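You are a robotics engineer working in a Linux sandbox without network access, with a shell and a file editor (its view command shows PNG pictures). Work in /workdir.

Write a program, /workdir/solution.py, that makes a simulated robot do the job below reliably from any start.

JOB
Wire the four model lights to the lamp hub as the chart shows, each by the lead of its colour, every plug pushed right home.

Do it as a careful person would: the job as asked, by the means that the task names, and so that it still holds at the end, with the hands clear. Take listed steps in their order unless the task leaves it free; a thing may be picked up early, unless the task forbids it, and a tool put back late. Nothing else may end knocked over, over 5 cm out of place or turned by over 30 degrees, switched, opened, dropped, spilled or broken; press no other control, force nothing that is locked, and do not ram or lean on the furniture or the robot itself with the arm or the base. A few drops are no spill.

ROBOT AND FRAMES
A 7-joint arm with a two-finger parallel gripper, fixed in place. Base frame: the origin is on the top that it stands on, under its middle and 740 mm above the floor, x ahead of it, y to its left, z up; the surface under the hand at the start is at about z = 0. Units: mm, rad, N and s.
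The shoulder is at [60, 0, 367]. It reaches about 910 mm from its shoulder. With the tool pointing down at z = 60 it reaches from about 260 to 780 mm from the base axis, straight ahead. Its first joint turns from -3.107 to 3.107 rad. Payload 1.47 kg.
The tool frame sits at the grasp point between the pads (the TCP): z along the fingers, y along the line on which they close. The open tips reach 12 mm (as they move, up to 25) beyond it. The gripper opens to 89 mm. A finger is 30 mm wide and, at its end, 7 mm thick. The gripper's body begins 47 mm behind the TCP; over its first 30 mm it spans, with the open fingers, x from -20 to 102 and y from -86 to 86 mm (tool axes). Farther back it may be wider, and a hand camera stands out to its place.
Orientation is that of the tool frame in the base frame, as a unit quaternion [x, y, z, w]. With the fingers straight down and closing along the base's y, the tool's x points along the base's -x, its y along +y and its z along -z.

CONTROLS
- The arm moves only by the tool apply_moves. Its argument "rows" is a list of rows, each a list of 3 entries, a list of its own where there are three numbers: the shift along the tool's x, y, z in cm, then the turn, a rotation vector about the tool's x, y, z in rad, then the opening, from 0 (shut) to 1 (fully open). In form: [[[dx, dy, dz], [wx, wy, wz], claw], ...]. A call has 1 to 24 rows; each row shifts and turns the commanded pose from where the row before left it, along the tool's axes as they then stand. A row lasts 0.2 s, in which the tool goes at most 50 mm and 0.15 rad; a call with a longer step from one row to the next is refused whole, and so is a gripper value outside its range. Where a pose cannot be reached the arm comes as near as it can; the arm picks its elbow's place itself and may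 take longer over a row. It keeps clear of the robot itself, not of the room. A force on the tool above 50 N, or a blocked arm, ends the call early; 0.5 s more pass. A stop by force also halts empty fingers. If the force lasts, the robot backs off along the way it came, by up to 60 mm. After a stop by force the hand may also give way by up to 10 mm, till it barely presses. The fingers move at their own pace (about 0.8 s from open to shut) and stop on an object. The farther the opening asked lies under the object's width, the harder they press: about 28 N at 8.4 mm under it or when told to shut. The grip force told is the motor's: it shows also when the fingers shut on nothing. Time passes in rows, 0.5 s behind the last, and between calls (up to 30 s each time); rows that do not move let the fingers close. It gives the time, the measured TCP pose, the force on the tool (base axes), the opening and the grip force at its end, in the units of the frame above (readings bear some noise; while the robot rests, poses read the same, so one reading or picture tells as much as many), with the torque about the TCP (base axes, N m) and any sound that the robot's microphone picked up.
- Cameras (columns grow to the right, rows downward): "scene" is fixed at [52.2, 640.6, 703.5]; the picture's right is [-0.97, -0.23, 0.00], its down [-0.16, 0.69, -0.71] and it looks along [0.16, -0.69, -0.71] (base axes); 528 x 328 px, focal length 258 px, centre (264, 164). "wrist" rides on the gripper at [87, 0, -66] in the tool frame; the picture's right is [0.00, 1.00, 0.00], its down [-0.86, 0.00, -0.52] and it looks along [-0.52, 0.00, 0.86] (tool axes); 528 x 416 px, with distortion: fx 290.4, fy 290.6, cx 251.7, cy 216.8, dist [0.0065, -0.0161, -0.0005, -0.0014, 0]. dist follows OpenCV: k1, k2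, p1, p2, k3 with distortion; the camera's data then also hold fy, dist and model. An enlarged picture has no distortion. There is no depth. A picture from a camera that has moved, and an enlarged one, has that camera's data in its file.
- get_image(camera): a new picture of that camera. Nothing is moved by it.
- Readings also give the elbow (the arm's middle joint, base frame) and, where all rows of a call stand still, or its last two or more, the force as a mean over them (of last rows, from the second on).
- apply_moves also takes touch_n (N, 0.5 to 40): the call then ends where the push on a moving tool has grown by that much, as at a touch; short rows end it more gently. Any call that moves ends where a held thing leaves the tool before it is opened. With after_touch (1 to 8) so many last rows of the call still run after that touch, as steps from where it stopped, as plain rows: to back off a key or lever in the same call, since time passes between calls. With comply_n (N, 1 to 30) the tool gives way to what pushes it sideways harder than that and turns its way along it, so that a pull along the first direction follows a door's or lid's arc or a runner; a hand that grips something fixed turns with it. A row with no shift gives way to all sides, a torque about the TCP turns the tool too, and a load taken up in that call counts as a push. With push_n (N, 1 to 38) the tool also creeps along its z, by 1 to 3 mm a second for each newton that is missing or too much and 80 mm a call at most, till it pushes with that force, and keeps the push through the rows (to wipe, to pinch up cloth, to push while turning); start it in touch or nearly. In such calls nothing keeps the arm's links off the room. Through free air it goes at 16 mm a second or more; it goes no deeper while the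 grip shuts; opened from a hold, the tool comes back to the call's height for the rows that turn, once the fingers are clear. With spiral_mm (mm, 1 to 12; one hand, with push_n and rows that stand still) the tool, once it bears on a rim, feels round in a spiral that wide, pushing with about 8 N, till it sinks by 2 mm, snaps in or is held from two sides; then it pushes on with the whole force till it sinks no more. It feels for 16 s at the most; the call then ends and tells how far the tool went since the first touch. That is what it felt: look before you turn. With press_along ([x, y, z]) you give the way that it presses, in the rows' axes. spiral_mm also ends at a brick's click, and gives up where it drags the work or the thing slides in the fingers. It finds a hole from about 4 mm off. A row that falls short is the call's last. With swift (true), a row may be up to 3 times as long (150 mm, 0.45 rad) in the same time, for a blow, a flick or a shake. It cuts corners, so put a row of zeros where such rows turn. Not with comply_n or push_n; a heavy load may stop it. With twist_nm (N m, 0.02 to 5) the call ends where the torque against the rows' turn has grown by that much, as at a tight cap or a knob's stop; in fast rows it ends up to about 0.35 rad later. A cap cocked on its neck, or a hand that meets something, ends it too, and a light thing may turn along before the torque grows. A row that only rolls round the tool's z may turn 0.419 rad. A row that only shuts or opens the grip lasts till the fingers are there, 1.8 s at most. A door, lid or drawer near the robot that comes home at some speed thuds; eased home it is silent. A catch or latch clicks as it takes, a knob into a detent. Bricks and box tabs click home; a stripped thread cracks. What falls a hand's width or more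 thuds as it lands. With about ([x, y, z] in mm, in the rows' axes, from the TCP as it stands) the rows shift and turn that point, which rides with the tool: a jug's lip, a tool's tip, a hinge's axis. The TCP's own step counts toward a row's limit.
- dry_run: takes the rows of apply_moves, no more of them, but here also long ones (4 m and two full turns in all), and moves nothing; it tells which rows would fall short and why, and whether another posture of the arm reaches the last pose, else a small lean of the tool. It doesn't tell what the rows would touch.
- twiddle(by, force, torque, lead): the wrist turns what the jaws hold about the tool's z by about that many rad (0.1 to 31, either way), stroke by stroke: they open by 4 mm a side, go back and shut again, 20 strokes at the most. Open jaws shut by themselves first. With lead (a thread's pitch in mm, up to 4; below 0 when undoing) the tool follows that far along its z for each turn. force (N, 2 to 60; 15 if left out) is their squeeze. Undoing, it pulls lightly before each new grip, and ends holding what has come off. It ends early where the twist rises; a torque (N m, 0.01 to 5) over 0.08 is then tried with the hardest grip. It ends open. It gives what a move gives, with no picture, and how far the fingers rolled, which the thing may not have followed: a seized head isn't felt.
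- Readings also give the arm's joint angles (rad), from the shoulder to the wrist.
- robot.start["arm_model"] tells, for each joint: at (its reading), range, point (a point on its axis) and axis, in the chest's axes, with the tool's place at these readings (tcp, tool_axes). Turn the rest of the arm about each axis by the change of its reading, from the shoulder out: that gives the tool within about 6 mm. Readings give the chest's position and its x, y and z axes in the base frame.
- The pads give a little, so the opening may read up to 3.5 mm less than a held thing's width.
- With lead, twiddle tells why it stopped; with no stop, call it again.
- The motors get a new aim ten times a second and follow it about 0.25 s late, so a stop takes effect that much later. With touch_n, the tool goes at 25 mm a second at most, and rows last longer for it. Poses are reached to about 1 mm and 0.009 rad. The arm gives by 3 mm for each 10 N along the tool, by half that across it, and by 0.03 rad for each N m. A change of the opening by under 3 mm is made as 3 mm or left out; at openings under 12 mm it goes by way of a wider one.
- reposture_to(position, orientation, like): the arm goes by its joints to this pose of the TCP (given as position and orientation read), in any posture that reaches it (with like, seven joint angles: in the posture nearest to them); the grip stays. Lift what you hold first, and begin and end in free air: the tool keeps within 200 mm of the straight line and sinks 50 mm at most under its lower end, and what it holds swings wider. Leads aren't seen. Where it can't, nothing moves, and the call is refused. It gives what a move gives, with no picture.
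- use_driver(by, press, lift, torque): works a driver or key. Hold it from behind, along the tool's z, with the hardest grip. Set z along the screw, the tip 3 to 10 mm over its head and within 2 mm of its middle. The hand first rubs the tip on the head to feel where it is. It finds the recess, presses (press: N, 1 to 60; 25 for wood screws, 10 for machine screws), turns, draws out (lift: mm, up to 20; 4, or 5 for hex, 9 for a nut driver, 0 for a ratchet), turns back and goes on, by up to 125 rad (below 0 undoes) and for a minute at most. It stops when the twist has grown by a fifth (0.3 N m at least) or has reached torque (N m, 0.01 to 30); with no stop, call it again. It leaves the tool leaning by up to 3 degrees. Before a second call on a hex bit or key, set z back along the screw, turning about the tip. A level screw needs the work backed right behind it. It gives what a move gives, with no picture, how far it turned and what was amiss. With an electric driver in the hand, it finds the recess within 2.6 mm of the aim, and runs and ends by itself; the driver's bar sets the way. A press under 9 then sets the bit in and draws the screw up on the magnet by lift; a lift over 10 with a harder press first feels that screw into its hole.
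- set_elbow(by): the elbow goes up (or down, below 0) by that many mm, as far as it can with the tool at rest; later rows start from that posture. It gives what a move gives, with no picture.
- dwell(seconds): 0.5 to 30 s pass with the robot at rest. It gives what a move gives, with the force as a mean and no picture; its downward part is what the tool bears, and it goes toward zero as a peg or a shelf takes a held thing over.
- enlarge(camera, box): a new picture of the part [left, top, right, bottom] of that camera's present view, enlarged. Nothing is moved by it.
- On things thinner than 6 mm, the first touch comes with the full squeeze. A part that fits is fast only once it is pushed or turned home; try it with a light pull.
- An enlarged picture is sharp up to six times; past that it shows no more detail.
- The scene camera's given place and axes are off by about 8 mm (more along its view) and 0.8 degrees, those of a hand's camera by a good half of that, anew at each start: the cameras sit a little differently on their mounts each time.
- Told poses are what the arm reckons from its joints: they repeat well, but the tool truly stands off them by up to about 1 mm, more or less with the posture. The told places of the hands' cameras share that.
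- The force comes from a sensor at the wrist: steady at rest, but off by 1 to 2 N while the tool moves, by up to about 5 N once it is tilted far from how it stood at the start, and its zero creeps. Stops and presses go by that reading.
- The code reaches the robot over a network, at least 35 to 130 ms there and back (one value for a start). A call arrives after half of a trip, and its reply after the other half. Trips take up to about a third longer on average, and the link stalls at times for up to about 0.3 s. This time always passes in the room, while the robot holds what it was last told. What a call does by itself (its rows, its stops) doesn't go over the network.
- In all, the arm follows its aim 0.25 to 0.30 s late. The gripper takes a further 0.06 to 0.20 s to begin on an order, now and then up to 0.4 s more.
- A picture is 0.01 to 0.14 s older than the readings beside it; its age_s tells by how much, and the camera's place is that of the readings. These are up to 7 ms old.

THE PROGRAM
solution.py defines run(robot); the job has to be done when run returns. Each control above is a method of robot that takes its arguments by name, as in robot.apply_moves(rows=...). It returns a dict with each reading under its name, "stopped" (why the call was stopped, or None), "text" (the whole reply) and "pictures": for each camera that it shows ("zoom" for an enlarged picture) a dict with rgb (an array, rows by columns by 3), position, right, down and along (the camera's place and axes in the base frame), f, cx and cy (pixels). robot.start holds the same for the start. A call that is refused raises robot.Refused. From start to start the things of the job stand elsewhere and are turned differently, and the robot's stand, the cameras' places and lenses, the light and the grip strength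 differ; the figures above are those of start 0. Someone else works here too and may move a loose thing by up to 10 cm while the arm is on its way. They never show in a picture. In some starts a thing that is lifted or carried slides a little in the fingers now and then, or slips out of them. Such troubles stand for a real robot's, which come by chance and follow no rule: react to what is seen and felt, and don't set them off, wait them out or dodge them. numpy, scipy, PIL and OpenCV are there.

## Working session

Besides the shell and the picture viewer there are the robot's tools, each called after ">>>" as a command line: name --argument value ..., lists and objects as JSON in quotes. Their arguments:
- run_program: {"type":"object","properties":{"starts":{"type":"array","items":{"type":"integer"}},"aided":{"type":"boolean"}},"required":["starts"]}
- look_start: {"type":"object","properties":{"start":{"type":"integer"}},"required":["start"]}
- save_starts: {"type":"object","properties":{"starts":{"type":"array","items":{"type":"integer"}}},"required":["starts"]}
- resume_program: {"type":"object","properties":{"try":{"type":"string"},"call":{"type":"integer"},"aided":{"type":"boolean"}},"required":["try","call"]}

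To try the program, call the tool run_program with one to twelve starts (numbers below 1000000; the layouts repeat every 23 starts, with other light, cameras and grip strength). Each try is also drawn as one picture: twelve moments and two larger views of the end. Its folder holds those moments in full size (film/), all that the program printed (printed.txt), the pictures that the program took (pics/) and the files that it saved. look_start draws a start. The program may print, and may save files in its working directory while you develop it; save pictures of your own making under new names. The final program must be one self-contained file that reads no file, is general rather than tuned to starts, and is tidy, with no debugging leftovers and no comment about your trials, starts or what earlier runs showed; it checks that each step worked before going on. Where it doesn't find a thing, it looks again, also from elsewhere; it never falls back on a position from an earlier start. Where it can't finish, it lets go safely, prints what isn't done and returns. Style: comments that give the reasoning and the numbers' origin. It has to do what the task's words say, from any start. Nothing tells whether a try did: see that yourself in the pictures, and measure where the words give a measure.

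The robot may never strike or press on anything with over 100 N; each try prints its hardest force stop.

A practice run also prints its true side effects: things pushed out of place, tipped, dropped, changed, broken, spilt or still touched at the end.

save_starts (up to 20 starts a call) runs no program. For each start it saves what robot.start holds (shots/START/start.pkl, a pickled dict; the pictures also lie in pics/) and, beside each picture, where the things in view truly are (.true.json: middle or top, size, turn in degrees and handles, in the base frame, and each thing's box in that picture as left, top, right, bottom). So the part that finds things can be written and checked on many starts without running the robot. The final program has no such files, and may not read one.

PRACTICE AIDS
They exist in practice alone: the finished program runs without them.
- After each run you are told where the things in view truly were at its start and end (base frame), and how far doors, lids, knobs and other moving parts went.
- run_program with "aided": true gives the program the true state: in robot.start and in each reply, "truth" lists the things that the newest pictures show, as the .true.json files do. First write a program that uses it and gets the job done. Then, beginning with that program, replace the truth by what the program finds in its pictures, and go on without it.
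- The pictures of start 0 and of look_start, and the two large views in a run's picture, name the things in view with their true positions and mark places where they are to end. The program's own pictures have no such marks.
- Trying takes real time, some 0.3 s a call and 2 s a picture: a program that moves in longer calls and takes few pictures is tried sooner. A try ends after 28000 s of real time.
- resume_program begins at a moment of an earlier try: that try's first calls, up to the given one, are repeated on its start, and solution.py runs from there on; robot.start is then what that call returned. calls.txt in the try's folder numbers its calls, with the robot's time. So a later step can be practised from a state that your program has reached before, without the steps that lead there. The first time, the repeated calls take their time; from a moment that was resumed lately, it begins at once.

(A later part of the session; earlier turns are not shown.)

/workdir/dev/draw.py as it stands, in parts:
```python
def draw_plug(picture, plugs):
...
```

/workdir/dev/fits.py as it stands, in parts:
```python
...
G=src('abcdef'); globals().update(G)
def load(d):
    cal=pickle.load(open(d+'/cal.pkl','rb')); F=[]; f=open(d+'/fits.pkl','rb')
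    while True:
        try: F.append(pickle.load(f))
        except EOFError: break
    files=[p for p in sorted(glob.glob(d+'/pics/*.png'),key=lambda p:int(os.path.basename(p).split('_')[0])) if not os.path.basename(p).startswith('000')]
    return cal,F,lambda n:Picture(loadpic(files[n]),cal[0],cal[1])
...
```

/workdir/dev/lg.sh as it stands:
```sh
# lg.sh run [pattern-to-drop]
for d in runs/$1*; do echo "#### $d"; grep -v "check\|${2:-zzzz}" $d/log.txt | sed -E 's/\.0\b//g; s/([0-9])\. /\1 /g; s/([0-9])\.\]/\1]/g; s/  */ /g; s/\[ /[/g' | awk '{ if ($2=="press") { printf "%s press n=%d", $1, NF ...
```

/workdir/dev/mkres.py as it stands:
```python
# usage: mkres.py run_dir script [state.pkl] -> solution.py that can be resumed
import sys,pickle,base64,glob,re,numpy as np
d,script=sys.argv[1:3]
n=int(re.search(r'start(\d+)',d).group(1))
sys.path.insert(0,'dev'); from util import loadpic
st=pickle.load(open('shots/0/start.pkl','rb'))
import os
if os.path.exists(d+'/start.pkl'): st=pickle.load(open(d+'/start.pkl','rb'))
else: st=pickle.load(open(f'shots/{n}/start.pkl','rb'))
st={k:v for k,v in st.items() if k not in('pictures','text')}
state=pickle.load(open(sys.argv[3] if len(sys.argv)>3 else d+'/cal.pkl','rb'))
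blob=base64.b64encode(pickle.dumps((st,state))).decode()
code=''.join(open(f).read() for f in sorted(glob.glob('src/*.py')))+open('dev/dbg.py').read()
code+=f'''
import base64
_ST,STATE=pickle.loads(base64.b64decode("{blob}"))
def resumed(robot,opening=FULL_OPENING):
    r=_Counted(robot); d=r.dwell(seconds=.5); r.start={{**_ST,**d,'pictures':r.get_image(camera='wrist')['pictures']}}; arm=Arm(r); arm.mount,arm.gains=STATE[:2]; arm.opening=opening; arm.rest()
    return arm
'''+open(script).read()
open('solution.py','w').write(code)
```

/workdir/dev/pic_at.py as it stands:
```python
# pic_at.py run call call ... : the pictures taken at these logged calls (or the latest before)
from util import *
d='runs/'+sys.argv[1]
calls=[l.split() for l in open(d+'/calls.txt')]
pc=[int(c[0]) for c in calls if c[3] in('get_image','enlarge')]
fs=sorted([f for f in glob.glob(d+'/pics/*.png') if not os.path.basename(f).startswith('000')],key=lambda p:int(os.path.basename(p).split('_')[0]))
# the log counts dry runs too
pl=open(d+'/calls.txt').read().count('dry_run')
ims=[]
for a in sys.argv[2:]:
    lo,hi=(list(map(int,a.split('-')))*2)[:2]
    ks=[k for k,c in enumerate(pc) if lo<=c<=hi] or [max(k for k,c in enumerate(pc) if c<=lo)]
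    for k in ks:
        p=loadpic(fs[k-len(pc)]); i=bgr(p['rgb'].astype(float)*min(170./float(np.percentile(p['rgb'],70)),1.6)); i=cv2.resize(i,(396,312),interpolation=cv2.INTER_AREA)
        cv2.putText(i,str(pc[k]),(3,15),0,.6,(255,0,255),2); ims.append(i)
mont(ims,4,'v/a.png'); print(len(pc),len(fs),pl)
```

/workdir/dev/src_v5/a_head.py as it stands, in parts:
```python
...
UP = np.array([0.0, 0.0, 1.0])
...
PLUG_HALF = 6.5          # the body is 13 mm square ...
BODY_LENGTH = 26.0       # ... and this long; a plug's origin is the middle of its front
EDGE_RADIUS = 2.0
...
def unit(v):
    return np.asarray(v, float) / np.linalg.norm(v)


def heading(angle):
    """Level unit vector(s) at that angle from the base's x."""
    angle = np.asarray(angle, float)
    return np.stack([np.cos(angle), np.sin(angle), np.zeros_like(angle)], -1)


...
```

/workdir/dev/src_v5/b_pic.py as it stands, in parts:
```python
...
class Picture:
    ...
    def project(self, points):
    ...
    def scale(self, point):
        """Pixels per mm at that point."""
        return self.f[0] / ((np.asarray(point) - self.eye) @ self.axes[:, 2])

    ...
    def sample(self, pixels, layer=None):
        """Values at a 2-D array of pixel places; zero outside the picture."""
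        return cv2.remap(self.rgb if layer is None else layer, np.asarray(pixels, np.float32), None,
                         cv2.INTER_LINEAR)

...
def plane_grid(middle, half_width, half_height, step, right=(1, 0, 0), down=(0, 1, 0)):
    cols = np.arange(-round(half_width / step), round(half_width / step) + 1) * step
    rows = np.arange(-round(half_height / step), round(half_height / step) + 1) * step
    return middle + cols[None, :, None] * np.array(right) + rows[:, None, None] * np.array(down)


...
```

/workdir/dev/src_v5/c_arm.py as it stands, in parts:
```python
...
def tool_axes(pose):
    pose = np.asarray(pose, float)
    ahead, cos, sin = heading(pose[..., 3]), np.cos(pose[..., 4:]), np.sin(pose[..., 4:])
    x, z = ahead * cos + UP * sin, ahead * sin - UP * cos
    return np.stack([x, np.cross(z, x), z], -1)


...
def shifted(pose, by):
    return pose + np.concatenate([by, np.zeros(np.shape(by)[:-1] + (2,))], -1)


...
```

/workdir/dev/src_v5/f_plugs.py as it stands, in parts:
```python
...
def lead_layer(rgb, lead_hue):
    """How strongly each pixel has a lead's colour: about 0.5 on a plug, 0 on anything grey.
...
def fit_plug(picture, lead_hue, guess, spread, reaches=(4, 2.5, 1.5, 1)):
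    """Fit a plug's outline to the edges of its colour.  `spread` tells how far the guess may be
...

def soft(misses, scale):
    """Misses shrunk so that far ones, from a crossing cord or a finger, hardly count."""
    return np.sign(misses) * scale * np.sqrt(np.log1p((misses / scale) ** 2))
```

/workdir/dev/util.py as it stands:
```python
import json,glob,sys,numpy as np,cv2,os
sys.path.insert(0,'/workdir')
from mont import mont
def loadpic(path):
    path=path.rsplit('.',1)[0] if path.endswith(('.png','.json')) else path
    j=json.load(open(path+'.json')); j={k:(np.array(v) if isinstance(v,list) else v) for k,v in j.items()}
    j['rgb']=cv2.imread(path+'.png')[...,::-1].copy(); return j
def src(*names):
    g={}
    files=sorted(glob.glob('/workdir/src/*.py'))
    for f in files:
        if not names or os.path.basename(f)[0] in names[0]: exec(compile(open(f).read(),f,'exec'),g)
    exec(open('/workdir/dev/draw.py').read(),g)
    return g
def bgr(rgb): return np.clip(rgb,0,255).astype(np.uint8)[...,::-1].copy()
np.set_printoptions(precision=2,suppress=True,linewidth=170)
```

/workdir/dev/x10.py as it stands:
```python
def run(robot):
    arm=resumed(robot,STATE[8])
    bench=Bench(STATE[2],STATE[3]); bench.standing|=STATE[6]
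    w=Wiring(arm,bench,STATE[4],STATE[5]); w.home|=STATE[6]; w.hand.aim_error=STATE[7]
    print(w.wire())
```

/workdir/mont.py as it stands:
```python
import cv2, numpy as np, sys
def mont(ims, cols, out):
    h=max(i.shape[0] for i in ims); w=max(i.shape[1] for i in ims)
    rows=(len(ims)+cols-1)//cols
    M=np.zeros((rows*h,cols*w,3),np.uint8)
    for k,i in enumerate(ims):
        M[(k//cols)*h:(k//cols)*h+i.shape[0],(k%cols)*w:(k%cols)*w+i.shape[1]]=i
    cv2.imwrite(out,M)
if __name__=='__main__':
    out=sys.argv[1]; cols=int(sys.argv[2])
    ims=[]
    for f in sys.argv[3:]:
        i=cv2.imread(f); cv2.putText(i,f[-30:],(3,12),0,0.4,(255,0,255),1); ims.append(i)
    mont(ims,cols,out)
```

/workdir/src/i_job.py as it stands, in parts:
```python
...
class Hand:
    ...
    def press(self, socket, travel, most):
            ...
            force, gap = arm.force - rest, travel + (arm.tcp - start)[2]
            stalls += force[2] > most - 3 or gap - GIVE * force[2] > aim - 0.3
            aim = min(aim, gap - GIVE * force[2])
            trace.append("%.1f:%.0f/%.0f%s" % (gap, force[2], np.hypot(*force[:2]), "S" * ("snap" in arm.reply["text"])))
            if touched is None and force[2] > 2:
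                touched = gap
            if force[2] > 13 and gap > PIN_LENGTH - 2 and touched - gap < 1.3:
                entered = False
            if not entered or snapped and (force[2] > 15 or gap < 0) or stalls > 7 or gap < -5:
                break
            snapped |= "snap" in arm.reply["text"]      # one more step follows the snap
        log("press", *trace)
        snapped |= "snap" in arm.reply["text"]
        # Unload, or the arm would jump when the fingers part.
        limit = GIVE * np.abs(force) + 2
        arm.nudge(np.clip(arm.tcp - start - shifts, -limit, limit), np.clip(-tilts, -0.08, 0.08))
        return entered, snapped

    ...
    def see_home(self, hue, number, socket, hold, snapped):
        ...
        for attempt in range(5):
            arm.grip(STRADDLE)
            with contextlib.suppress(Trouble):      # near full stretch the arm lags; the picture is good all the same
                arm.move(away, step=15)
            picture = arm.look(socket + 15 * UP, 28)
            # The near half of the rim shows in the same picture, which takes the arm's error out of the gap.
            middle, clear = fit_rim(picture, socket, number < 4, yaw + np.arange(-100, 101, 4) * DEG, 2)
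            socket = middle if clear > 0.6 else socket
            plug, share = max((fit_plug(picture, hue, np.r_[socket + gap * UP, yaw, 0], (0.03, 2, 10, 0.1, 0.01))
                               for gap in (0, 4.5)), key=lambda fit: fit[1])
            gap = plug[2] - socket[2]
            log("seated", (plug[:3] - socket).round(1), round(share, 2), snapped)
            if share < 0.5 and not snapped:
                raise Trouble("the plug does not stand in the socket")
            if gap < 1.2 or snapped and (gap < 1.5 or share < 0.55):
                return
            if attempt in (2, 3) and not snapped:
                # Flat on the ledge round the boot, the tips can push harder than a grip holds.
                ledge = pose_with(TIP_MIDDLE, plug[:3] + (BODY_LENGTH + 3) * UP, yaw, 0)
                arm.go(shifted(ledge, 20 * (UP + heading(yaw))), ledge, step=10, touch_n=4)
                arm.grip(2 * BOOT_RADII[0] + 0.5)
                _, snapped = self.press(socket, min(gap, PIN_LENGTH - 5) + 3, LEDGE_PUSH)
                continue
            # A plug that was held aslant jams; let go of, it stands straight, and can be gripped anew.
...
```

```bash
cd /workdir; python3 dev/pic_at.py 047_start58 444-448 460 669-678 ; grep -n "press" runs/047_start58/log.txt | sed -n 8,12p
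```

```text
137 137 11
65:[339] press 8.5:-0/0 7.7:2/1 6.2:6/0 5.7:8/1 4.7:10/1 3.9:14/2 3.8:17/2 3.1:18/1 0.8:17/0S -0.3:19/0
79:[398] press 8.7:0/0 7.4:2/2 7.1:3/2 5.9:6/2 5.1:7/2 5.0:9/1 4.3:11/2 4.0:12/1 3.6:14/0 3.2:15/0 3.0:18/1 -0.1:16/1S -0.9:18/2
93:[456] press 10.3:0/0 9.0:4/0 8.5:6/0 7.9:9/1 6.7:12/2 6.2:14/2 6.3:16/1 5.6:20/1 3.8:19/1 2.9:22/1 2.5:25/1S 2.6:26/1
106:[510] press 10.2:-0/0 8.2:2/0 6.8:5/0 5.4:9/1 4.4:12/2 2.0:11/1S 1.1:15/1 0.9:23/1
122:[573] press 9.3:0/1 8.0:2/1 7.0:4/1 6.1:6/1 5.4:8/1 4.6:10/0 3.3:13/2 1.9:13/0 0.8:13/0S 0.4:17/1
```

View /workdir/v/a.png

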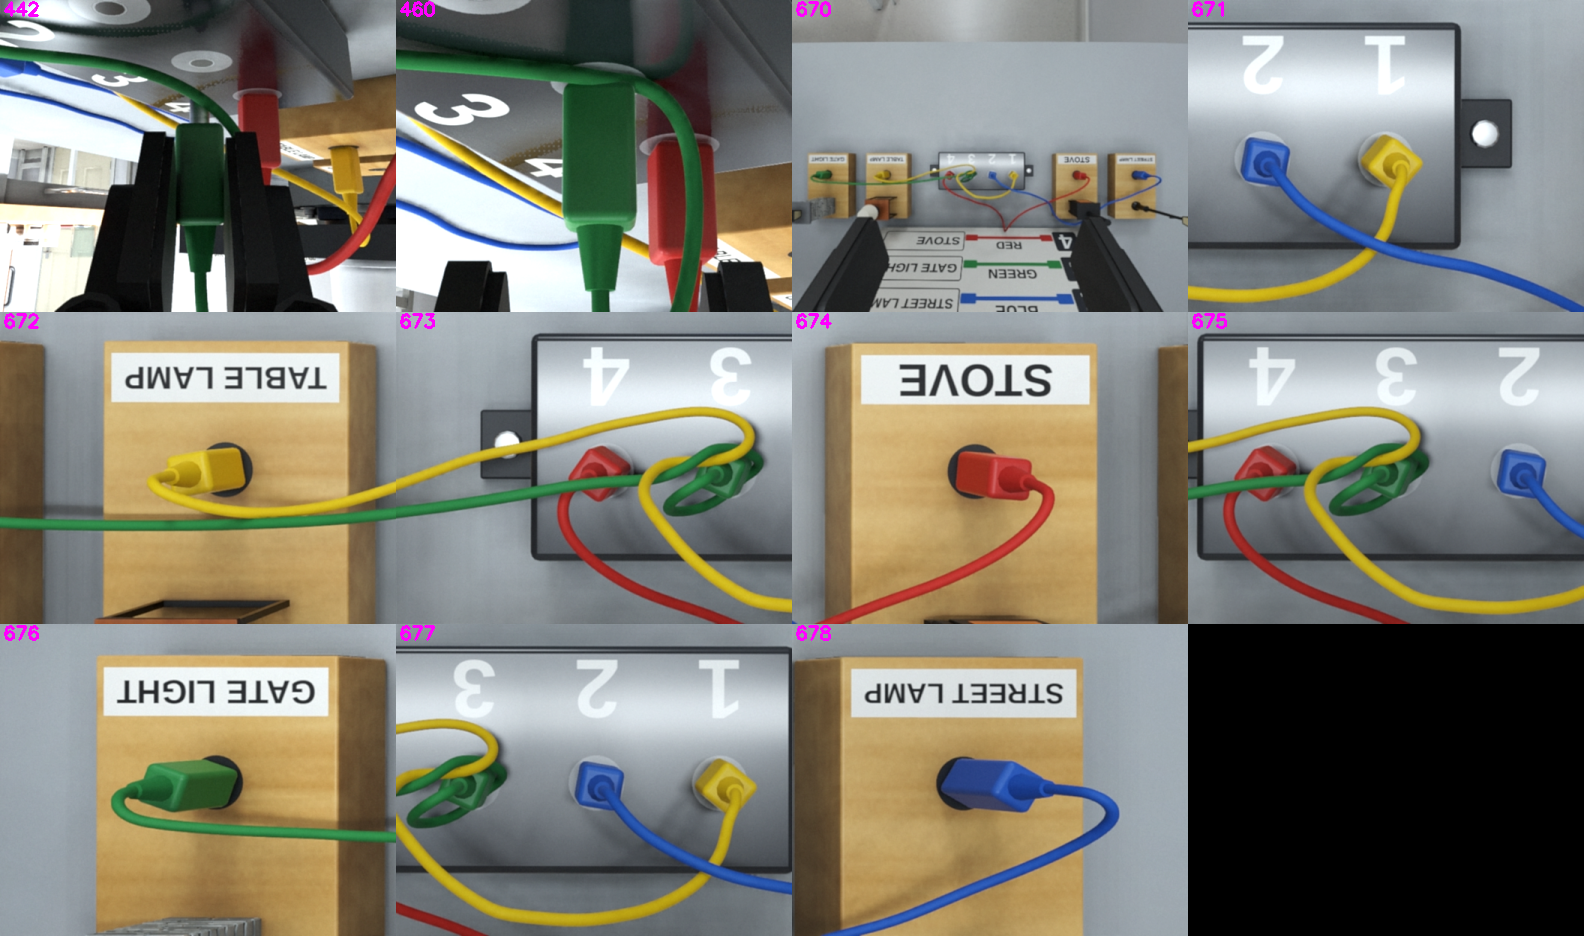

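```bash
cd /workdir; cat dev/util.py dev/fits.py dev/gaps.py | head -120; cat dev/draw.py | head -40
```

```text
import json,glob,sys,numpy as np,cv2,os
sys.path.insert(0,'/workdir')
from mont import mont
def loadpic(path):
    path=path.rsplit('.',1)[0] if path.endswith(('.png','.json')) else path
    j=json.load(open(path+'.json')); j={k:(np.array(v) if isinstance(v,list) else v) for k,v in j.items()}
    j['rgb']=cv2.imread(path+'.png')[...,::-1].copy(); return j
def src(*names):
    g={}
    files=sorted(glob.glob('/workdir/src/*.py'))
    for f in files:
        if not names or os.path.basename(f)[0] in names[0]: exec(compile(open(f).read(),f,'exec'),g)
    exec(open('/workdir/dev/draw.py').read(),g)
    return g
def bgr(rgb): return np.clip(rgb,0,255).astype(np.uint8)[...,::-1].copy()
np.set_printoptions(precision=2,suppress=True,linewidth=170)
# fits.py run call... : draws the last fit at or before each call
from util import *
import pickle
G=src('abcdef'); globals().update(G)
def load(d):
    cal=pickle.load(open(d+'/cal.pkl','rb')); F=[]; f=open(d+'/fits.pkl','rb')
    while True:
        try: F.append(pickle.load(f))
        except EOFError: break
    files=[p for p in sorted(glob.glob(d+'/pics/*.png'),key=lambda p:int(os.path.basename(p).split('_')[0])) if not os.path.basename(p).startswith('000')]
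    return cal,F,lambda n:Picture(loadpic(files[n]),cal[0],cal[1])
if __name__=='__main__':
  ims=[]
  for a in sys.argv[1:]:
    if '_' in a: cal,F,P=load('runs/'+a); name=a; continue
    c=max(f['call'] for f in F if f['call']<=int(a)); f=max([f for f in F if f['call']==c],key=lambda f:f['result'][1])
    im=draw_plug(P(f['pics'][-1]),[f['result'][0]]); cv2.putText(im,f"{name} {c} {f['who']} {f['result'][1]:.2f}",(5,20),0,.7,(255,0,255),2); ims.append(cv2.resize(im,None,fx=.7,fy=.7,interpolation=cv2.INTER_AREA))
  mont(ims,4,'v/a.png')
import sys,glob,re,numpy as np
R=[]
for pre in sys.argv[1:]:
  for d in sorted(glob.glob(f'runs/{pre}_*')):
    tr=None;k=0
    for l in open(d+'/log.txt'):
        t=l.split()
        if t[1]=='==': end=t[2]+t[3];k=0
        if t[1]=='press': tr=[(float(a),float(b),bool(s)) for a,b,s in re.findall(r'(-?[\d.]+):(-?\d+)/\d+(S?)',l)]
        if t[1]=='seated':
            n=[float(x) for x in re.findall(r'-?\d+\.?\d*',l.split('seated')[1])]
            si=[i for i,x in enumerate(tr) if x[2]]
            R.append((n[2],n[3],tr[-1][0],tr[-1][1],max(x[1] for x in tr[:si[0]+1]) if si else -1,tr[si[0]][0] if si else -9,k,d[5:8]+d[14:],end,t[0])); k+=1
A=np.array([r[:7] for r in R]); F=A[A[:,6]==0]
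print(len(F),'seated',np.percentile(F[:,0],[1,10,50,90,99]),'trace',np.percentile(F[:,2],[1,10,50,90,99]),'corr',np.corrcoef(F[:,0],F[:,2])[0,1])
for lo,hi in ((0,15),(15,19),(19,23),(23,40)):
    m=(F[:,3]>=lo)&(F[:,3]<hi); print('lastF',lo,hi,m.sum(),F[m,0].mean().round(2),F[m,0].std().round(2))
for lo,hi in ((-20,0),(0,3),(3,6),(6,20)):
    x=F[:,3]-F[:,4]; m=(x>=lo)&(x<hi); print('last-peak',lo,hi,m.sum(),F[m,0].mean().round(2),F[m,0].std().round(2))
for r in R:
    if r[0]>.85 or r[2]>1.5 or r[6] or r[4]<0: print(r)
def draw_plug(picture, plugs):
    image = np.clip(picture.rgb, 0, 255).astype(np.uint8)[..., ::-1].copy()
    for plug in plugs:
        points, _ = outline(picture, plug)
        for x, y in picture.project(np.vstack([plug[:3] + points @ tool_axes(plug).T, along_plug(plug, PIN_LENGTH)])):
            cv2.circle(image, (int(x * 16), int(y * 16)), 14, (255, 0, 255), -1, cv2.LINE_AA, 4)
    return image
```

```bash
cd /workdir; cat > dev/t40.py <<'E'
from fits import *
cal,F,P=load('runs/047_start58')
fs=[f for f in F if f['call']==460]
ims=[]
for f in fs:
    print(f['guess'],f['result'])
    p=P(f['pics'][-1]); im=draw_plug(p,[f['result'][0]])
    s=fs[0]['guess'][:3]
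    for x,y in p.project(s+9*heading(np.arange(0,6.28,.1))): cv2.circle(im,(int(x),int(y)),1,(0,255,255),-1)
    ims.append(im)
print(cal[2][2], p.eye, p.scale(s))
mont(ims,2,'v/a.png')
E
cd /workdir; PYTHONPATH=dev python3 dev/t40.py; grep -n "\[4[3-6]" runs/047_start58/log.txt
```

```text
1:[44] cal [ 1.2 -1.8  9.6] [560.1 -54.7  27.6] [  50. -138.  134.    2.] [6 4 7 5]
2:[44] == 0 0
88:[434] yaw -30.0
89:[438] held [-0.  -0.9  0. ] 0.63 3.1
90:[440] held [-0.   0.1 -0.2] 0.61 3.9
91:[442] held [-0.  -0.   0.1] 0.78 4.8
92:[442] sight [-0.5 -0.5 -0. ] 3
93:[456] press 10.3:0/0 9.0:4/0 8.5:6/0 7.9:9/1 6.7:12/2 6.2:14/2 6.3:16/1 5.6:20/1 3.8:19/1 2.9:22/1 2.5:25/1S 2.6:26/1
94:[460] seated [-0.  -0.1  0. ] 0.92 True
95:[463] == 2 7Traceback (most recent call last):
  File "/workdir/dev/t40.py", line 1, in <module>
    from fits import *
  File "/workdir/dev/fits.py", line 2, in <module>
    from util import *
  File "/workdir/dev/util.py", line 1, in <module>
    import json,glob,sys,numpy as np,cv2,os
ModuleNotFoundError: No module named 'cv2'
```

View /workdir/v/a.png

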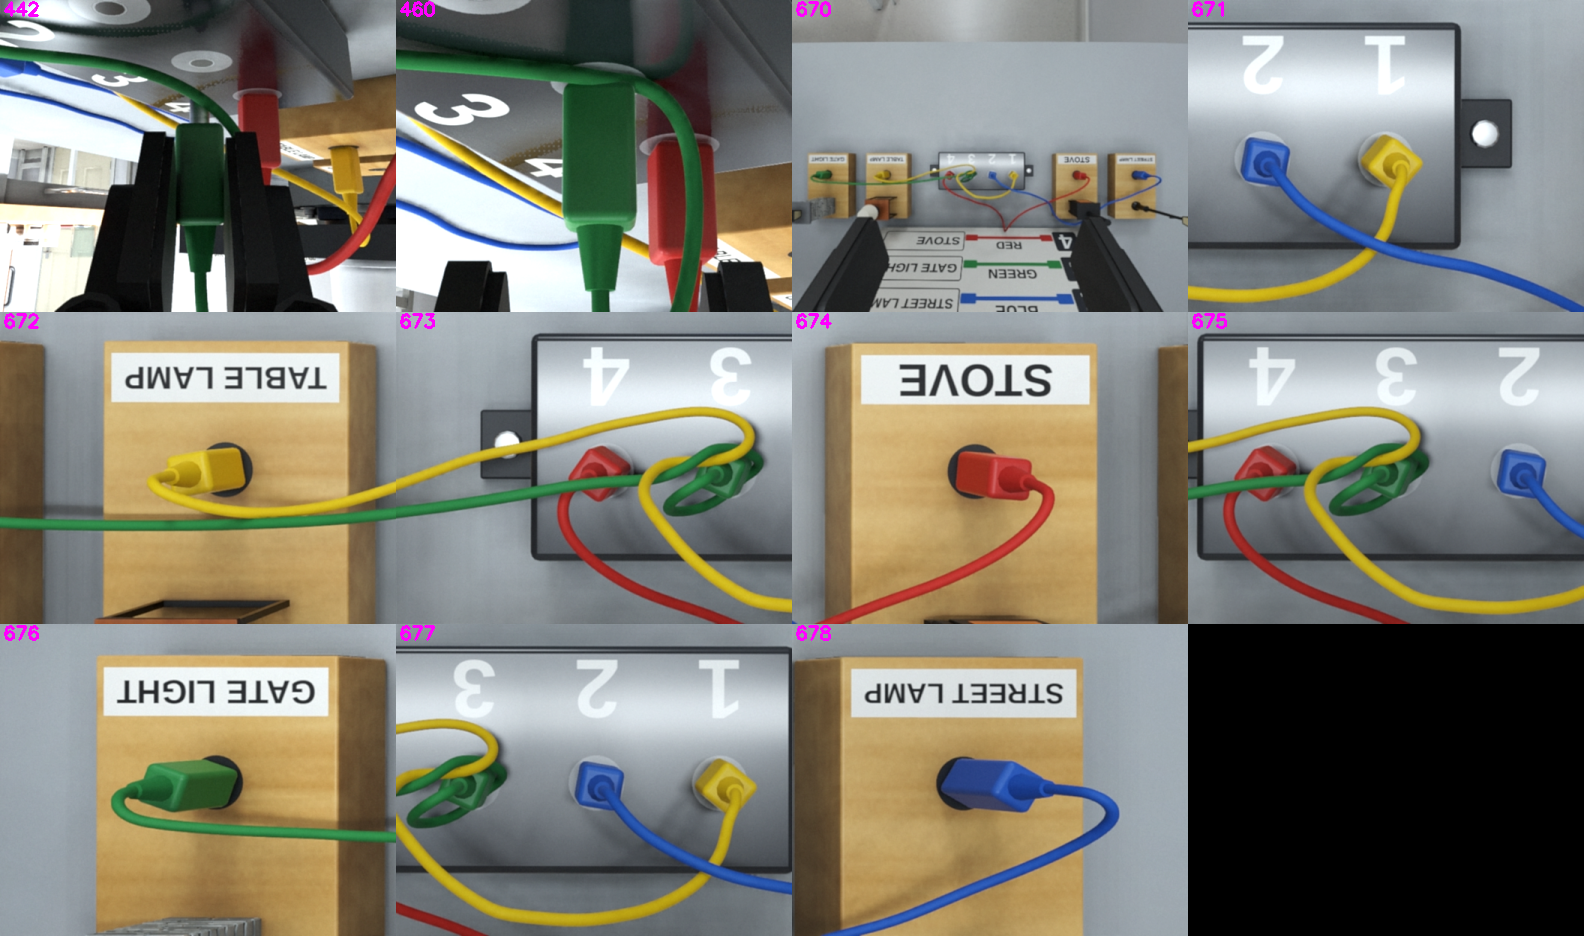

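```bash
cd /workdir; python3 dev/t40.py
```

```text
[539.9  -55.38  27.63  -0.46   0.  ] (array([539.86, -55.46,  27.64,  -0.46,   0.  ]), np.float64(0.9204545454545454))
[539.9  -55.38  32.13  -0.46   0.  ] (array([539.86, -55.46,  27.61,  -0.45,   0.  ]), np.float64(0.9204545454545454))
[540.17 -54.68  27.65] [ 669.18 -121.36   91.72] 7.169533963452328
```

View /workdir/v/a.png

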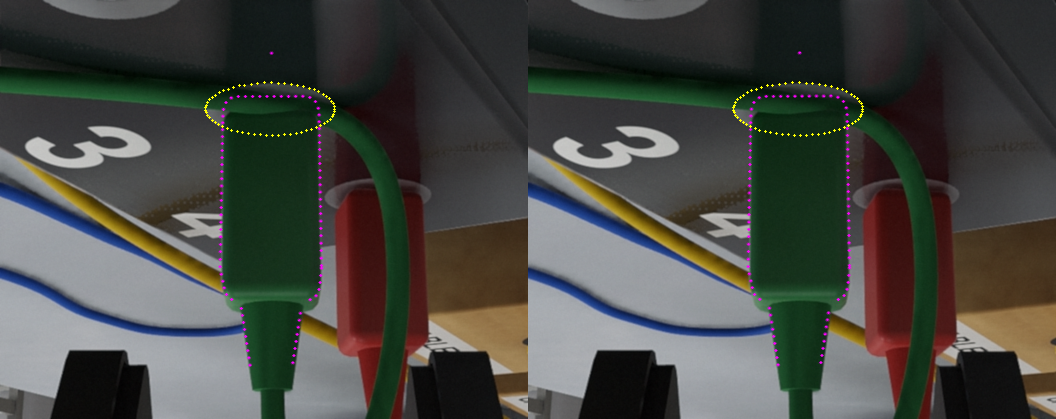

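```bash
cd /workdir; cat > dev/t41.py <<'E'
from fits import *
import fits, re
from multiprocessing import Pool
_outline=G['outline']
def top_outline(picture,plug):
    p,n=_outline(picture,plug); m=p[:,2]<-5
    return p[m],n[m]
def one(d):
    out=[]
    cal,F,P=load(d)
    calls=sorted({f['call'] for f in F if f['who'] in('see_home','<genexpr>') and abs(f['spread'][0]-0.03)<1e-9})
    for c in calls:
        fs=[f for f in F if f['call']==c]; f=max(fs,key=lambda f:f['result'][1]); p=P(f['pics'][-1]); s=fs[0]['guess']
        G['outline']=top_outline
        r=[G['fit_plug'](p,f['hue'],shifted(s,g*UP),(0.03,2,10,0.1,0.01)) for g in (0,3)]
        G['outline']=_outline
        b=max(r,key=lambda x:x[1])
        out.append((f['result'][0][2]-s[2],f['result'][1],b[0][2]-s[2],b[1],r[0][0][2]-s[2],r[1][0][2]-s[2],d,c))
    return out
ds=[d for pre in sys.argv[1:] for d in sorted(glob.glob(f'runs/{pre}_*'))]
with Pool(4) as pool: R=sum(pool.map(one,ds),[])
pickle.dump(R,open('v/top.pkl','wb'))
A=np.array([r[:6] for r in R]); D=A[:,2]-A[:,0]
print(len(R),np.percentile(D,[1,5,25,50,75,95,99]))
for r,d in zip(R,D):
    if abs(d-np.median(D))>.6: print(np.array(r[:6]),r[6:])
E
nproc; time python3 dev/t41.py 042 044 047
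```

```text
2
226 [-1.56 -0.92 -0.35 -0.16  0.1   0.48  1.24]
[ 0.    0.66 -0.76  0.79 -0.73 -0.76] ('runs/042_start48', 535)
[-0.06  0.98  0.47  0.94  0.47  0.48] ('runs/042_start49', 359)
[ 0.22  0.98 -0.9   0.97 -0.9  -0.88] ('runs/042_start49', 438)
[-0.07  0.99 -1.05  1.   -1.05 -1.05] ('runs/042_start50', 416)
[ 0.47  0.91 -1.37  0.91 -1.37 -1.01] ('runs/042_start51', 252)
[-0.28  0.97  0.17  0.96  0.17  0.18] ('runs/042_start51', 331)
[ 0.14  1.   -0.68  1.   -0.68 -0.67] ('runs/042_start51', 754)
[0.22 0.92 0.7  0.89 0.7  0.71] ('runs/042_start66', 335)
[0.41 0.9  1.01 0.85 1.01 0.83] ('runs/042_start68', 337)
[1.29 0.72 0.45 0.74 0.45 0.45] ('runs/042_start68', 596)
[ 0.65  0.95 -1.3   1.   -1.3  -1.26] ('runs/042_start69', 836)
[ 0.22  0.99 -0.77  0.8  -0.77 -0.78] ('runs/044_start52', 632)
[ 0.21  0.98 -1.1   0.97 -1.1  -1.07] ('runs/044_start54', 348)
[-0.17  1.    0.42  1.    0.42  0.42] ('runs/044_start55', 404)
[-0.06  1.    0.38  0.98  0.38  0.39] ('runs/044_start71', 317)
[0.06 1.   1.5  0.95 1.5  1.48] ('runs/044_start93', 121)
[-0.29  0.99  0.85  0.95  0.85  0.86] ('runs/044_start93', 311)
[ 0.21  0.95 -1.37  1.   -1.3  -1.37] ('runs/047_start57', 366)
[0.01 0.92 0.95 0.97 0.95 1.01] ('runs/047_start58', 460)
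[ 0.83  0.99 -0.41  1.   -0.41 -0.4 ] ('runs/047_start58', 577)
[-0.12  1.   -1.11  1.   -1.11 -1.08] ('runs/047_start61', 174)
[-0.21  0.99  1.24  0.95  1.24  1.27] ('runs/047_start62', 161)
[ 1.1   0.77 -0.39  0.95 -0.39 -0.52] ('runs/047_start62', 419)
[-0.19  0.85  0.32  0.78  0.32  0.32] ('runs/047_start63', 176)
[ 0.12  0.99 -0.79  1.   -0.79 -0.79] ('runs/047_start63', 543)
[ 0.1   0.93 -0.92  0.95 -1.03 -0.92] ('runs/047_start64', 570)
[-0.04  0.93  0.66  0.89  0.66  0.73] ('runs/047_start65', 155)
[-0.16  1.    0.31  1.    0.31  0.32] ('runs/047_start67', 153)
[-0.11  0.98  0.33  1.    0.33  0.35] ('runs/047_start67', 331)
[ 0.4   0.98 -0.53  0.97 -0.53 -0.54] ('runs/047_start67', 571)
[0.18 0.86 1.46 0.83 1.68 1.46] ('runs/047_start72', 127)
[-0.19  1.    0.32  1.    0.32  0.33] ('runs/047_start72', 226)
real	0m13.510s
user	0m25.532s
sys	0m0.362s
```

```bash
cd /workdir; cat > dev/t42.py <<'E'
from fits import *
import fits, re
from multiprocessing import Pool
def shoulder(picture,hue,plug):
    """rise of the shoulder on either side"""
    layer=lead_layer(picture.rgb,hue); axes=tool_axes(plug)
    sight=unit(plug[:3]+BODY_LENGTH*UP-picture.eye); upv=unit(UP-sight*sight[2])
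    # far upper edge
    far=plug[:3]-(PLUG_HALF-EDGE_RADIUS)*axes[:,0]+(BODY_LENGTH-EDGE_RADIUS)*UP+EDGE_RADIUS*upv
    rises=np.arange(-2,5,.1); out=[]
    for side in(1,-1):
        line=far+side*np.array([4.8,5.0,5.2,5.4])[:,None,None]*axes[:,1]+rises[:,None]*UP
        prof=picture.sample(picture.project(line),layer).mean(0)
        fall=-np.gradient(cv2.GaussianBlur(prof[None],(0,0),2)[0])
        out+= [rises[fall.argmax()],fall.max()*100]
    return out
def foot(picture,hue,s):
    layer=lead_layer(picture.rgb,hue); y=tool_axes(s)[:,1]
    return [np.mean(picture.sample(picture.project(plane_grid(s[:3]+side*8.5*y+1*UP,1,3,.5,y,UP)),layer)>.15) for side in(1,-1)]
def one(d):
    out=[]
    cal,F,P=load(d)
    calls=sorted({f['call'] for f in F if f['who'] in('see_home','<genexpr>') and abs(f['spread'][0]-0.03)<1e-9})
    for c in calls:
        fs=[f for f in F if f['call']==c]; f=max(fs,key=lambda f:f['result'][1]); p=P(f['pics'][-1]); s=fs[0]['guess']
        out.append((f['result'][0][2]-s[2],f['result'][1],*shoulder(p,f['hue'],f['result'][0]),*foot(p,f['hue'],s),d,c))
    return out
ds=[d for pre in sys.argv[1:] for d in sorted(glob.glob(f'runs/{pre}_*'))]
with Pool(2) as pool: R=sum(pool.map(one,ds),[])
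A=np.array([r[:8] for r in R]); D=np.minimum(A[:,2],A[:,4])
print(len(R),np.percentile(D,[1,5,25,50,75,95,99]),np.percentile(A[:,[2,4]],[1,5,25,50,75,95,99]))
for r,d in zip(R,D):
    if abs(d-np.median(D))>.7 or max(r[6:8])>.1: print(np.array(r[:8]),r[8:])
E
time python3 dev/t42.py 042 044 047
```

```text
226 [-1.75 -0.67 -0.4  -0.2  -0.1   0.1   0.38] [-1.7  -0.6  -0.3  -0.2   0.    0.3   2.79]
[ 0.    0.66 -0.5   6.07 -1.    2.13  0.    0.  ] ('runs/042_start48', 535)
[ 2.6   0.91 -0.2   6.51 -0.5   5.95  0.77  0.  ] ('runs/042_start49', 699)
[ 0.17  0.85 -0.3   5.13 -0.5   6.83  0.52  0.  ] ('runs/042_start49', 721)
[-0.07  0.99 -1.1   3.41 -0.2   3.41  0.    0.  ] ('runs/042_start50', 416)
[0.47 0.91 2.   8.37 4.1  8.43 0.   0.  ] ('runs/042_start51', 252)
[ 1.29  0.72 -0.8   2.76 -1.6   2.08  0.    0.  ] ('runs/042_start68', 596)
[ 0.65  0.95 -0.5   4.21 -0.9   2.04  0.    0.  ] ('runs/042_start69', 836)
[ 0.2   0.64 -2.   -0.   -2.   -0.    0.    0.  ] ('runs/044_start93', 413)
[0.01 0.92 1.2  4.03 1.3  3.74 0.6  0.31] ('runs/047_start58', 460)
[ 0.27  0.83 -2.   -0.   -2.   -0.    0.    0.  ] ('runs/047_start59', 276)
[ 0.23  0.77  0.    4.38 -1.8   1.16  0.    0.  ] ('runs/047_start60', 440)
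[ 1.1   0.77 -0.9   4.71 -1.1   2.26  0.    0.  ] ('runs/047_start62', 419)
[ 0.16  0.89  0.6   4.17 -1.4   1.89  0.    0.  ] ('runs/047_start72', 497)
real	0m2.692s
user	0m4.311s
sys	0m0.227s
```

```bash
cd /workdir; cp -r src dev/src_v6; python3 - <<'E'
import re
p='src/f_plugs.py'; s=open(p).read()
s=s.replace('''def soft(misses, scale):''','''def fit_standing(picture, lead_hue, socket, yaw):
    """The pose of a plug that stands in a socket, and the share of its outline seen.
    The outline takes its height from the foot, for which a cord of the same colour may pass;
    so the two shoulders have a vote as well."""
    plug, share = max((fit_plug(picture, lead_hue, np.r_[socket + gap * UP, yaw, 0], (0.03, 2, 10, 0.1, 0.01))
                       for gap in (0, 4.5)), key=lambda fit: fit[1])
    layer, (ahead, left, _) = lead_layer(picture.rgb, lead_hue), tool_axes(plug).T
    view = unit(plug[:3] + BODY_LENGTH * UP - picture.eye)
    far_edge = (plug[:3] + (BODY_LENGTH - EDGE_RADIUS) * UP - (PLUG_HALF - EDGE_RADIUS) * ahead
                + EDGE_RADIUS * unit(UP - view[2] * view))
    rises, votes, at_foot = np.arange(-20, 51) / 10, [0.0], False
    for side in (left, -left):
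        strip = plane_grid(far_edge + 5.1 * side + rises.mean() * UP, np.ptp(rises) / 2, 0.3, 0.1, UP, side)
        fall = -np.gradient(cv2.GaussianBlur(picture.sample(picture.project(strip), layer), (0, 0), 2).mean(0))
        votes.append(rises[fall.argmax()] if fall.max() > 0.01 else 0.0)
        foot = plane_grid(socket + (PLUG_HALF + 2) * side + UP, 1, 3, 0.5, side, UP)
        at_foot |= np.mean(picture.sample(picture.project(foot), layer) > 0.15) > 0.1
    return shifted(plug, min(np.median(votes), np.inf if at_foot else 0) * UP), share


def soft(misses, scale):''')
open(p,'w').write(s)
p='src/i_job.py'; s=open(p).read()
old=s[s.index("            plug, share = max((fit_plug(picture, hue, np.r_[socket + gap * UP"):s.index("            gap = plug[2] - socket[2]")]
s=s.replace(old,"            plug, share = fit_standing(picture, hue, socket, yaw)\n")
s=s.replace('''            if gap < 1.2 or snapped and (gap < 1.5 or share < 0.55):
''','''            # The gap is seen to about 0.3 mm; in doubt, the plug is pushed once more.
            if gap < (0.9 if attempt else 0.5) or snapped and attempt and share < 0.55:
''')
s=s.replace('''            if not entered or snapped and (force[2] > 15 or gap < 0) or stalls > 7 or gap < -5:
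                break
            snapped |= "snap" in arm.reply["text"]      # one more step follows the snap
''','''            if not entered or snapped and (force[2] > 20 or gap < -1.5) or stalls > 7 or gap < -5:
                break
            snapped |= "snap" in arm.reply["text"]      # that may be a millimetre short of home, so the push goes on
''')
open(p,'w').write(s)
E
cat > dev/t43.py <<'E'
from fits import *
from multiprocessing import Pool
def one(d):
    out=[]
    cal,F,P=load(d)
    calls=sorted({f['call'] for f in F if abs(f['spread'][0]-0.03)<1e-9})
    for c in calls:
        fs=[f for f in F if f['call']==c]; f=max(fs,key=lambda f:f['result'][1]); p=P(f['pics'][-1]); s=fs[0]['guess']
        r=fit_standing(p,f['hue'],s[:3],s[3])
        out.append((f['result'][0][2]-s[2],f['result'][1],r[0][2]-s[2],d,c))
    return out
ds=[d for pre in sys.argv[1:] for d in sorted(glob.glob(f'runs/{pre}_*'))]
with Pool(2) as pool: R=sum(pool.map(one,ds),[])
A=np.array([r[:3] for r in R])
print(len(R),np.percentile(A[:,[0,2]],[1,5,25,50,75,90,95,99],axis=0).T)
for r in R:
    if max(r[0],r[2])>.7: print(np.array(r[:3]),r[3:])
E
python3 dev/t43.py 042 044 047; python3 dev/gaps.py 042 044 047 | head -9
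```

```text
226 [[-0.44 -0.25 -0.04  0.1   0.3   0.65  0.87  1.97]
 [-0.55 -0.39 -0.19 -0.05  0.18  0.48  0.69  1.82]]
[0.8  0.9  0.61] ('runs/042_start48', 312)
[0.78 0.96 0.85] ('runs/042_start48', 877)
[0.92 1.   0.71] ('runs/042_start49', 121)
[2.6  0.91 2.43] ('runs/042_start49', 699)
[1.02 1.   0.63] ('runs/042_start51', 814)
[0.84 0.98 0.55] ('runs/042_start68', 520)
[1.29 0.72 0.45] ('runs/042_start68', 596)
[1.19 1.   1.11] ('runs/042_start70', 198)
[0.87 1.   0.67] ('runs/044_start52', 570)
[0.79 1.   0.69] ('runs/044_start53', 564)
[2.12 0.63 2.02] ('runs/047_start56', 654)
[1.21 0.71 1.01] ('runs/047_start56', 748)
[0.77 1.   0.77] ('runs/047_start56', 914)
[0.87 1.   0.57] ('runs/047_start57', 121)
[0.85 1.   0.45] ('runs/047_start58', 143)
[4.03 1.   3.63] ('runs/047_start58', 275)
[1.07 1.   0.67] ('runs/047_start58', 343)
[0.01 0.92 1.21] ('runs/047_start58', 460)
[0.83 0.99 0.13] ('runs/047_start58', 577)
[1.52 1.   1.12] ('runs/047_start58', 641)
[1.1  0.77 0.2 ] ('runs/047_start62', 419)
[0.72 0.98 0.72] ('runs/047_start67', 96)
222 seated [-0.4   -0.2    0.1    0.7    1.974] trace [-1.595 -0.5    0.2    1.     2.458] corr 0.47727931662753426
lastF 0 15 17 0.06 0.23
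lastF 15 19 117 0.19 0.37
lastF 19 23 70 0.15 0.34
lastF 23 40 18 0.53 1.06
last-peak -20 0 15 0.1 0.31
last-peak 0 3 85 0.16 0.33
last-peak 3 6 64 0.22 0.46
last-peak 6 20 56 0.17 0.31
```

```bash
cd /workdir; python3 - <<'E'
p='src/f_plugs.py'; s=open(p).read()
old=s[s.index("def fit_standing"):s.index("def soft(")]
new='''def fit_standing(picture, lead_hue, socket, yaw):
    """The pose of a plug that stands in a socket, and the share of its outline seen.
    The outline takes its height from the foot, for which a cord of the same colour may pass;
    so the two shoulders have a vote as well."""
    plug, share = max((fit_plug(picture, lead_hue, np.r_[socket + gap * UP, yaw, 0], (0.03, 2, 10, 0.1, 0.01))
                       for gap in (0, 4.5)), key=lambda fit: fit[1])
    layer, (ahead, left, _) = lead_layer(picture.rgb, lead_hue), tool_axes(plug).T
    view = unit(plug[:3] + BODY_LENGTH * UP - picture.eye)
    far_edge = (plug[:3] + (BODY_LENGTH - EDGE_RADIUS) * UP - (PLUG_HALF - EDGE_RADIUS) * ahead
                + 0.9 * EDGE_RADIUS * unit(UP - view[2] * view))      # a little lower toward the corners
    votes, cord_at_foot = [0.0], False
    for side in (left, -left):
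        strip = plane_grid(far_edge + 5.1 * side + 1.5 * UP, 3.5, 0.3, 0.1, UP, side)
        fall = -np.gradient(cv2.GaussianBlur(picture.sample(picture.project(strip), layer), (0, 0), 2).mean(0))
        votes.append((strip[0, fall.argmax()] - far_edge)[2] if fall.max() > 0.01 else 0.0)
        foot = plane_grid(socket + (PLUG_HALF + 2) * side + UP, 1, 3, 0.5, side, UP)
        cord_at_foot |= np.mean(picture.sample(picture.project(foot), layer) > 0.15) > 0.1
    rise = np.median(votes)      # a cord that passes behind the shoulders makes them seem higher
    return shifted(plug, (rise if cord_at_foot else min(rise, 0)) * UP), share


'''
s=s.replace(old,new)
open(p,'w').write(s)
p='src/i_job.py'; s=open(p).read()
s=s.replace("(0.9 if attempt else 0.5)","(1.0 if attempt else 0.5)")
open(p,'w').write(s)
E
python3 dev/t43.py 042 044 047; grep -n "^4[45][0-9] \|^460 " runs/047_start58/calls.txt | cut -c1-90; ls runs/047_start58/*.pkl
```

```text
226 [[-0.44 -0.25 -0.04  0.1   0.3   0.65  0.87  1.97]
 [-0.43 -0.26 -0.07  0.07  0.28  0.63  0.85  1.94]]
[0.8  0.9  0.81] ('runs/042_start48', 312)
[0.63 0.96 0.72] ('runs/042_start48', 815)
[0.78 0.96 0.85] ('runs/042_start48', 877)
[0.92 1.   0.91] ('runs/042_start49', 121)
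[2.6  0.91 2.63] ('runs/042_start49', 699)
[1.02 1.   0.83] ('runs/042_start51', 814)
[0.84 0.98 0.75] ('runs/042_start68', 520)
[1.29 0.72 0.65] ('runs/042_start68', 596)
[1.19 1.   1.31] ('runs/042_start70', 198)
[0.87 1.   0.87] ('runs/044_start52', 570)
[0.79 1.   0.79] ('runs/044_start53', 564)
[2.12 0.63 2.12] ('runs/047_start56', 654)
[1.21 0.71 1.21] ('runs/047_start56', 748)
[0.77 1.   0.77] ('runs/047_start56', 914)
[0.87 1.   0.87] ('runs/047_start57', 121)
[0.85 1.   0.65] ('runs/047_start58', 143)
[4.03 1.   3.83] ('runs/047_start58', 275)
[1.07 1.   0.87] ('runs/047_start58', 343)
[0.01 0.92 1.41] ('runs/047_start58', 460)
[0.83 0.99 0.33] ('runs/047_start58', 577)
[1.52 1.   1.32] ('runs/047_start58', 641)
[1.1  0.77 0.4 ] ('runs/047_start62', 419)
[0.72 0.98 0.72] ('runs/047_start67', 96)
440:440 649.5 s enlarge
441:441 651.4 s apply_moves
442:442 651.4 s enlarge
443:443 652.9 s apply_moves
444:444 653.9 s apply_moves
445:445 654.9 s apply_moves
446:446 655.8 s apply_moves
447:447 656.8 s apply_moves
448:448 657.8 s apply_moves
449:449 658.8 s apply_moves
450:450 659.8 s apply_moves
451:451 660.8 s apply_moves
452:452 661.9 s apply_moves
453:453 663.0 s apply_moves
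454:454 664.0 s apply_moves
455:455 665.0 s apply_moves
456:456 666.0 s apply_moves
457:457 667.0 s apply_moves
458:458 668.4 s apply_moves
459:459 670.0 s apply_moves
460:460 670.0 s enlarge
runs/047_start58/cal.pkl
runs/047_start58/fits.pkl
runs/047_start58/start.pkl
runs/047_start58/state_146.pkl
runs/047_start58/state_290.pkl
runs/047_start58/state_346.pkl
runs/047_start58/state_405.pkl
runs/047_start58/state_44.pkl
runs/047_start58/state_463.pkl
runs/047_start58/state_517.pkl
runs/047_start58/state_580.pkl
```

```bash
cd /workdir; python3 dev/mkres.py runs/047_start58 dev/x10.py runs/047_start58/state_405.pkl; python3 -m py_compile solution.py; ls runs/047_start58 | head -30
```

```text
cal.pkl
calls.txt
film
film.png
fits.pkl
log.txt
pics
printed.txt
solution.py
start.pkl
state_146.pkl
state_290.pkl
state_346.pkl
state_405.pkl
state_44.pkl
state_463.pkl
state_517.pkl
state_580.pkl
```

>>> resume_program --try "047_start58" --call 405

```text
start 58: the program ran to its end; ended at 1227 s after 457 calls; force stops 0; side effects: none; picture: runs/048_start58/film.png
truly, at the start (base frame, mm): blue lead middle [419.0, 72.0, 2.0]; blue plug middle [552.0, 92.0, 7.0], turned 159.0 degrees; blue plug middle [543.0, 44.0, 7.0], turned 80.0 degrees; red lead middle [358.0, 166.0, 2.0]; red plug middle [492.0, 181.0, 7.0], turned 4.0 degrees; red plug middle [481.0, 133.0, 7.0], turned -103.0 degrees; yellow lead middle [778.0, 53.0, 2.0]; yellow plug middle [648.0, 88.0, 7.0], turned 174.0 degrees; yellow plug middle [652.0, 40.0, 7.0], turned 23.0 degrees; green lead middle [689.0, 112.0, 3.0]; green plug middle [576.0, 184.0, 7.0], turned 92.0 degrees; green plug middle [565.0, 137.0, 7.0], turned -102.0 degrees
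truly, at the end (base frame, mm): blue lead middle [724.0, -97.0, 70.0]; blue plug middle [860.0, -55.0, 42.0], turned -40.0 degrees; blue plug middle [580.0, -55.0, 42.0], turned -99.0 degrees; red lead middle [612.0, -108.0, 51.0]; red plug middle [745.0, -56.0, 42.0], turned -95.0 degrees; red plug middle [500.0, -55.0, 42.0], turned 145.0 degrees; yellow lead middle [530.0, -23.0, 45.0]; yellow plug middle [375.0, -55.0, 42.0], turned 100.0 degrees; yellow plug middle [620.0, -55.0, 42.0], turned -129.0 degrees; green lead middle [405.0, -33.0, 41.0]; green plug middle [540.0, -55.0, 42.0], turned 50.0 degrees; green plug middle [260.0, -56.0, 42.0], turned 154.0 degrees; wiring chart middle [565.0, -261.0, 133.0], turned 180.0 degrees
TROUBLE 2 2 the plug would not go home
TROUBLE 2 2 the plug is not seen to lie on the table
[]
```

```bash
cd /workdir; sh dev/lg.sh 048_start58 "loose\|plan\|held\|sight" 100; python3 dev/pic_at.py 048_start58 0-1000 >/dev/null 2>&1; ls runs | tail -2
```

```text
#### runs/048_start58
[3] == 2 2
[21] found [554 146.2 6.5] [127.2 89.9] 1 0.93
[26] hold -0.1 13.2 [-0 0.4 0.1] [3 0.4 39.2] 37.9 1
[27] insert 2.6 [127 -30 83]
[32] yaw -30
[54] press n=12 1.8:19/1 1.2:22/2 1:24/2S 0.9:26/0
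[58] seated [-0.1 -0.2 1.4] 0.92 True
[74] press n=14 -0.3:25/1 -0.4:28/1 -0.5:24/1 -0.5:25/1
[78] seated [0.1 0.2 1.2] 0.87 True
[81] TROUBLE 2 2 the plug would not go home
[115] == 2 2
[126] moving 1.21 15 3.141592653589793 [540 150] [116 30]
[133] found [546.9 161.9 0.1] [113.5 76.8] 0.46 0.46
[156] found [535.8 148.8 11.5] [30.1 96 ] 0.56 0.81
[156] TROUBLE 2 2 the plug is not seen to lie on the table
[160] == 2 2
[178] found [554.5 203.9 6.6] [129.8 89.8] 0.98 0.92
[183] hold -0.3 13.2 [-0 0.6 0.3] [-1 0.6 38.6] 29.8 0.82
[184] insert 2.64 [130 -40 91]
[190] yaw -40
[194] SLID 0.58 [-0.1 -0.1 -0.3] 0.4 0.56
[196] SLID 0.5 [-0.1 -0.6 0.1] 0.2 0.5
[211] press n=11 1.3:11/0S 0.9:13/1 0.6:18/2 0.6:22/1
[215] seated [-0 -0 0.4] 0.95 True
[218] == 2 7
[235] found [530 158.6 6.3] [37.4 90.1] 1 0.91
[240] hold 0.1 13.2 [-0 0.5 -0.6] [-1.3 0.5 38.2] 30 0.94
[241] insert 0.24 [37 60 -0]
[247] yaw 60
[261] press n=4 10.1:0/0 8.9:5/1 8.9:12/1 8.9:20/3
[268] press n=4 9:0/0 8.2:8/1 8.2:12/1 8.2:20/2
[285] press n=14 3.1:26/2 2.4:26/1 2:24/2 1.4:25/1
[289] seated [-0.1 0 1.9] 0.64 False
[295] press n=4 1.8:8/1 1.6:15/2 0.9:18/0S 0.2:25/1
[299] seated [-0.1 0.1 0.2] 0.71 True
[302] == 1 1
[320] found [556.1 43.4 6.2] [-1.9 89.7] 1 0.93
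[325] hold 0 12.8 [-0 -0 0.2] [3 -0 38.6] 38.1 0.85
[326] insert 3.66 [-2 80 95]
[331] yaw 80
[352] press n=11 4.3:17/1 2.2:16/1 0.8:19/2S 0.8:23/3
[356] seated [-0.5 0.1 0.6] 1 True
[372] press n=14 -1.2:25/1 -1.5:26/0 -1.6:24/1 -1.9:29/3
[376] seated [-0.3 0 -0 ] 1 True
[379] == 1 4
[396] found [568 99.1 6.1] [47.4 90 ] 1 0.93
[401] hold 0.1 13.2 [-0 0.3 0.2] [7 0.3 39.6] 45.1 0.97
[402] insert 1.24 [47 140 180]
[408] yaw 140
[434] press n=16 1.4:16/2S 1.3:16/1 1.2:18/1 1.2:21/3
[438] seated [-0.1 -0.2 0.1] 1 True
047_start72
048_start58
```

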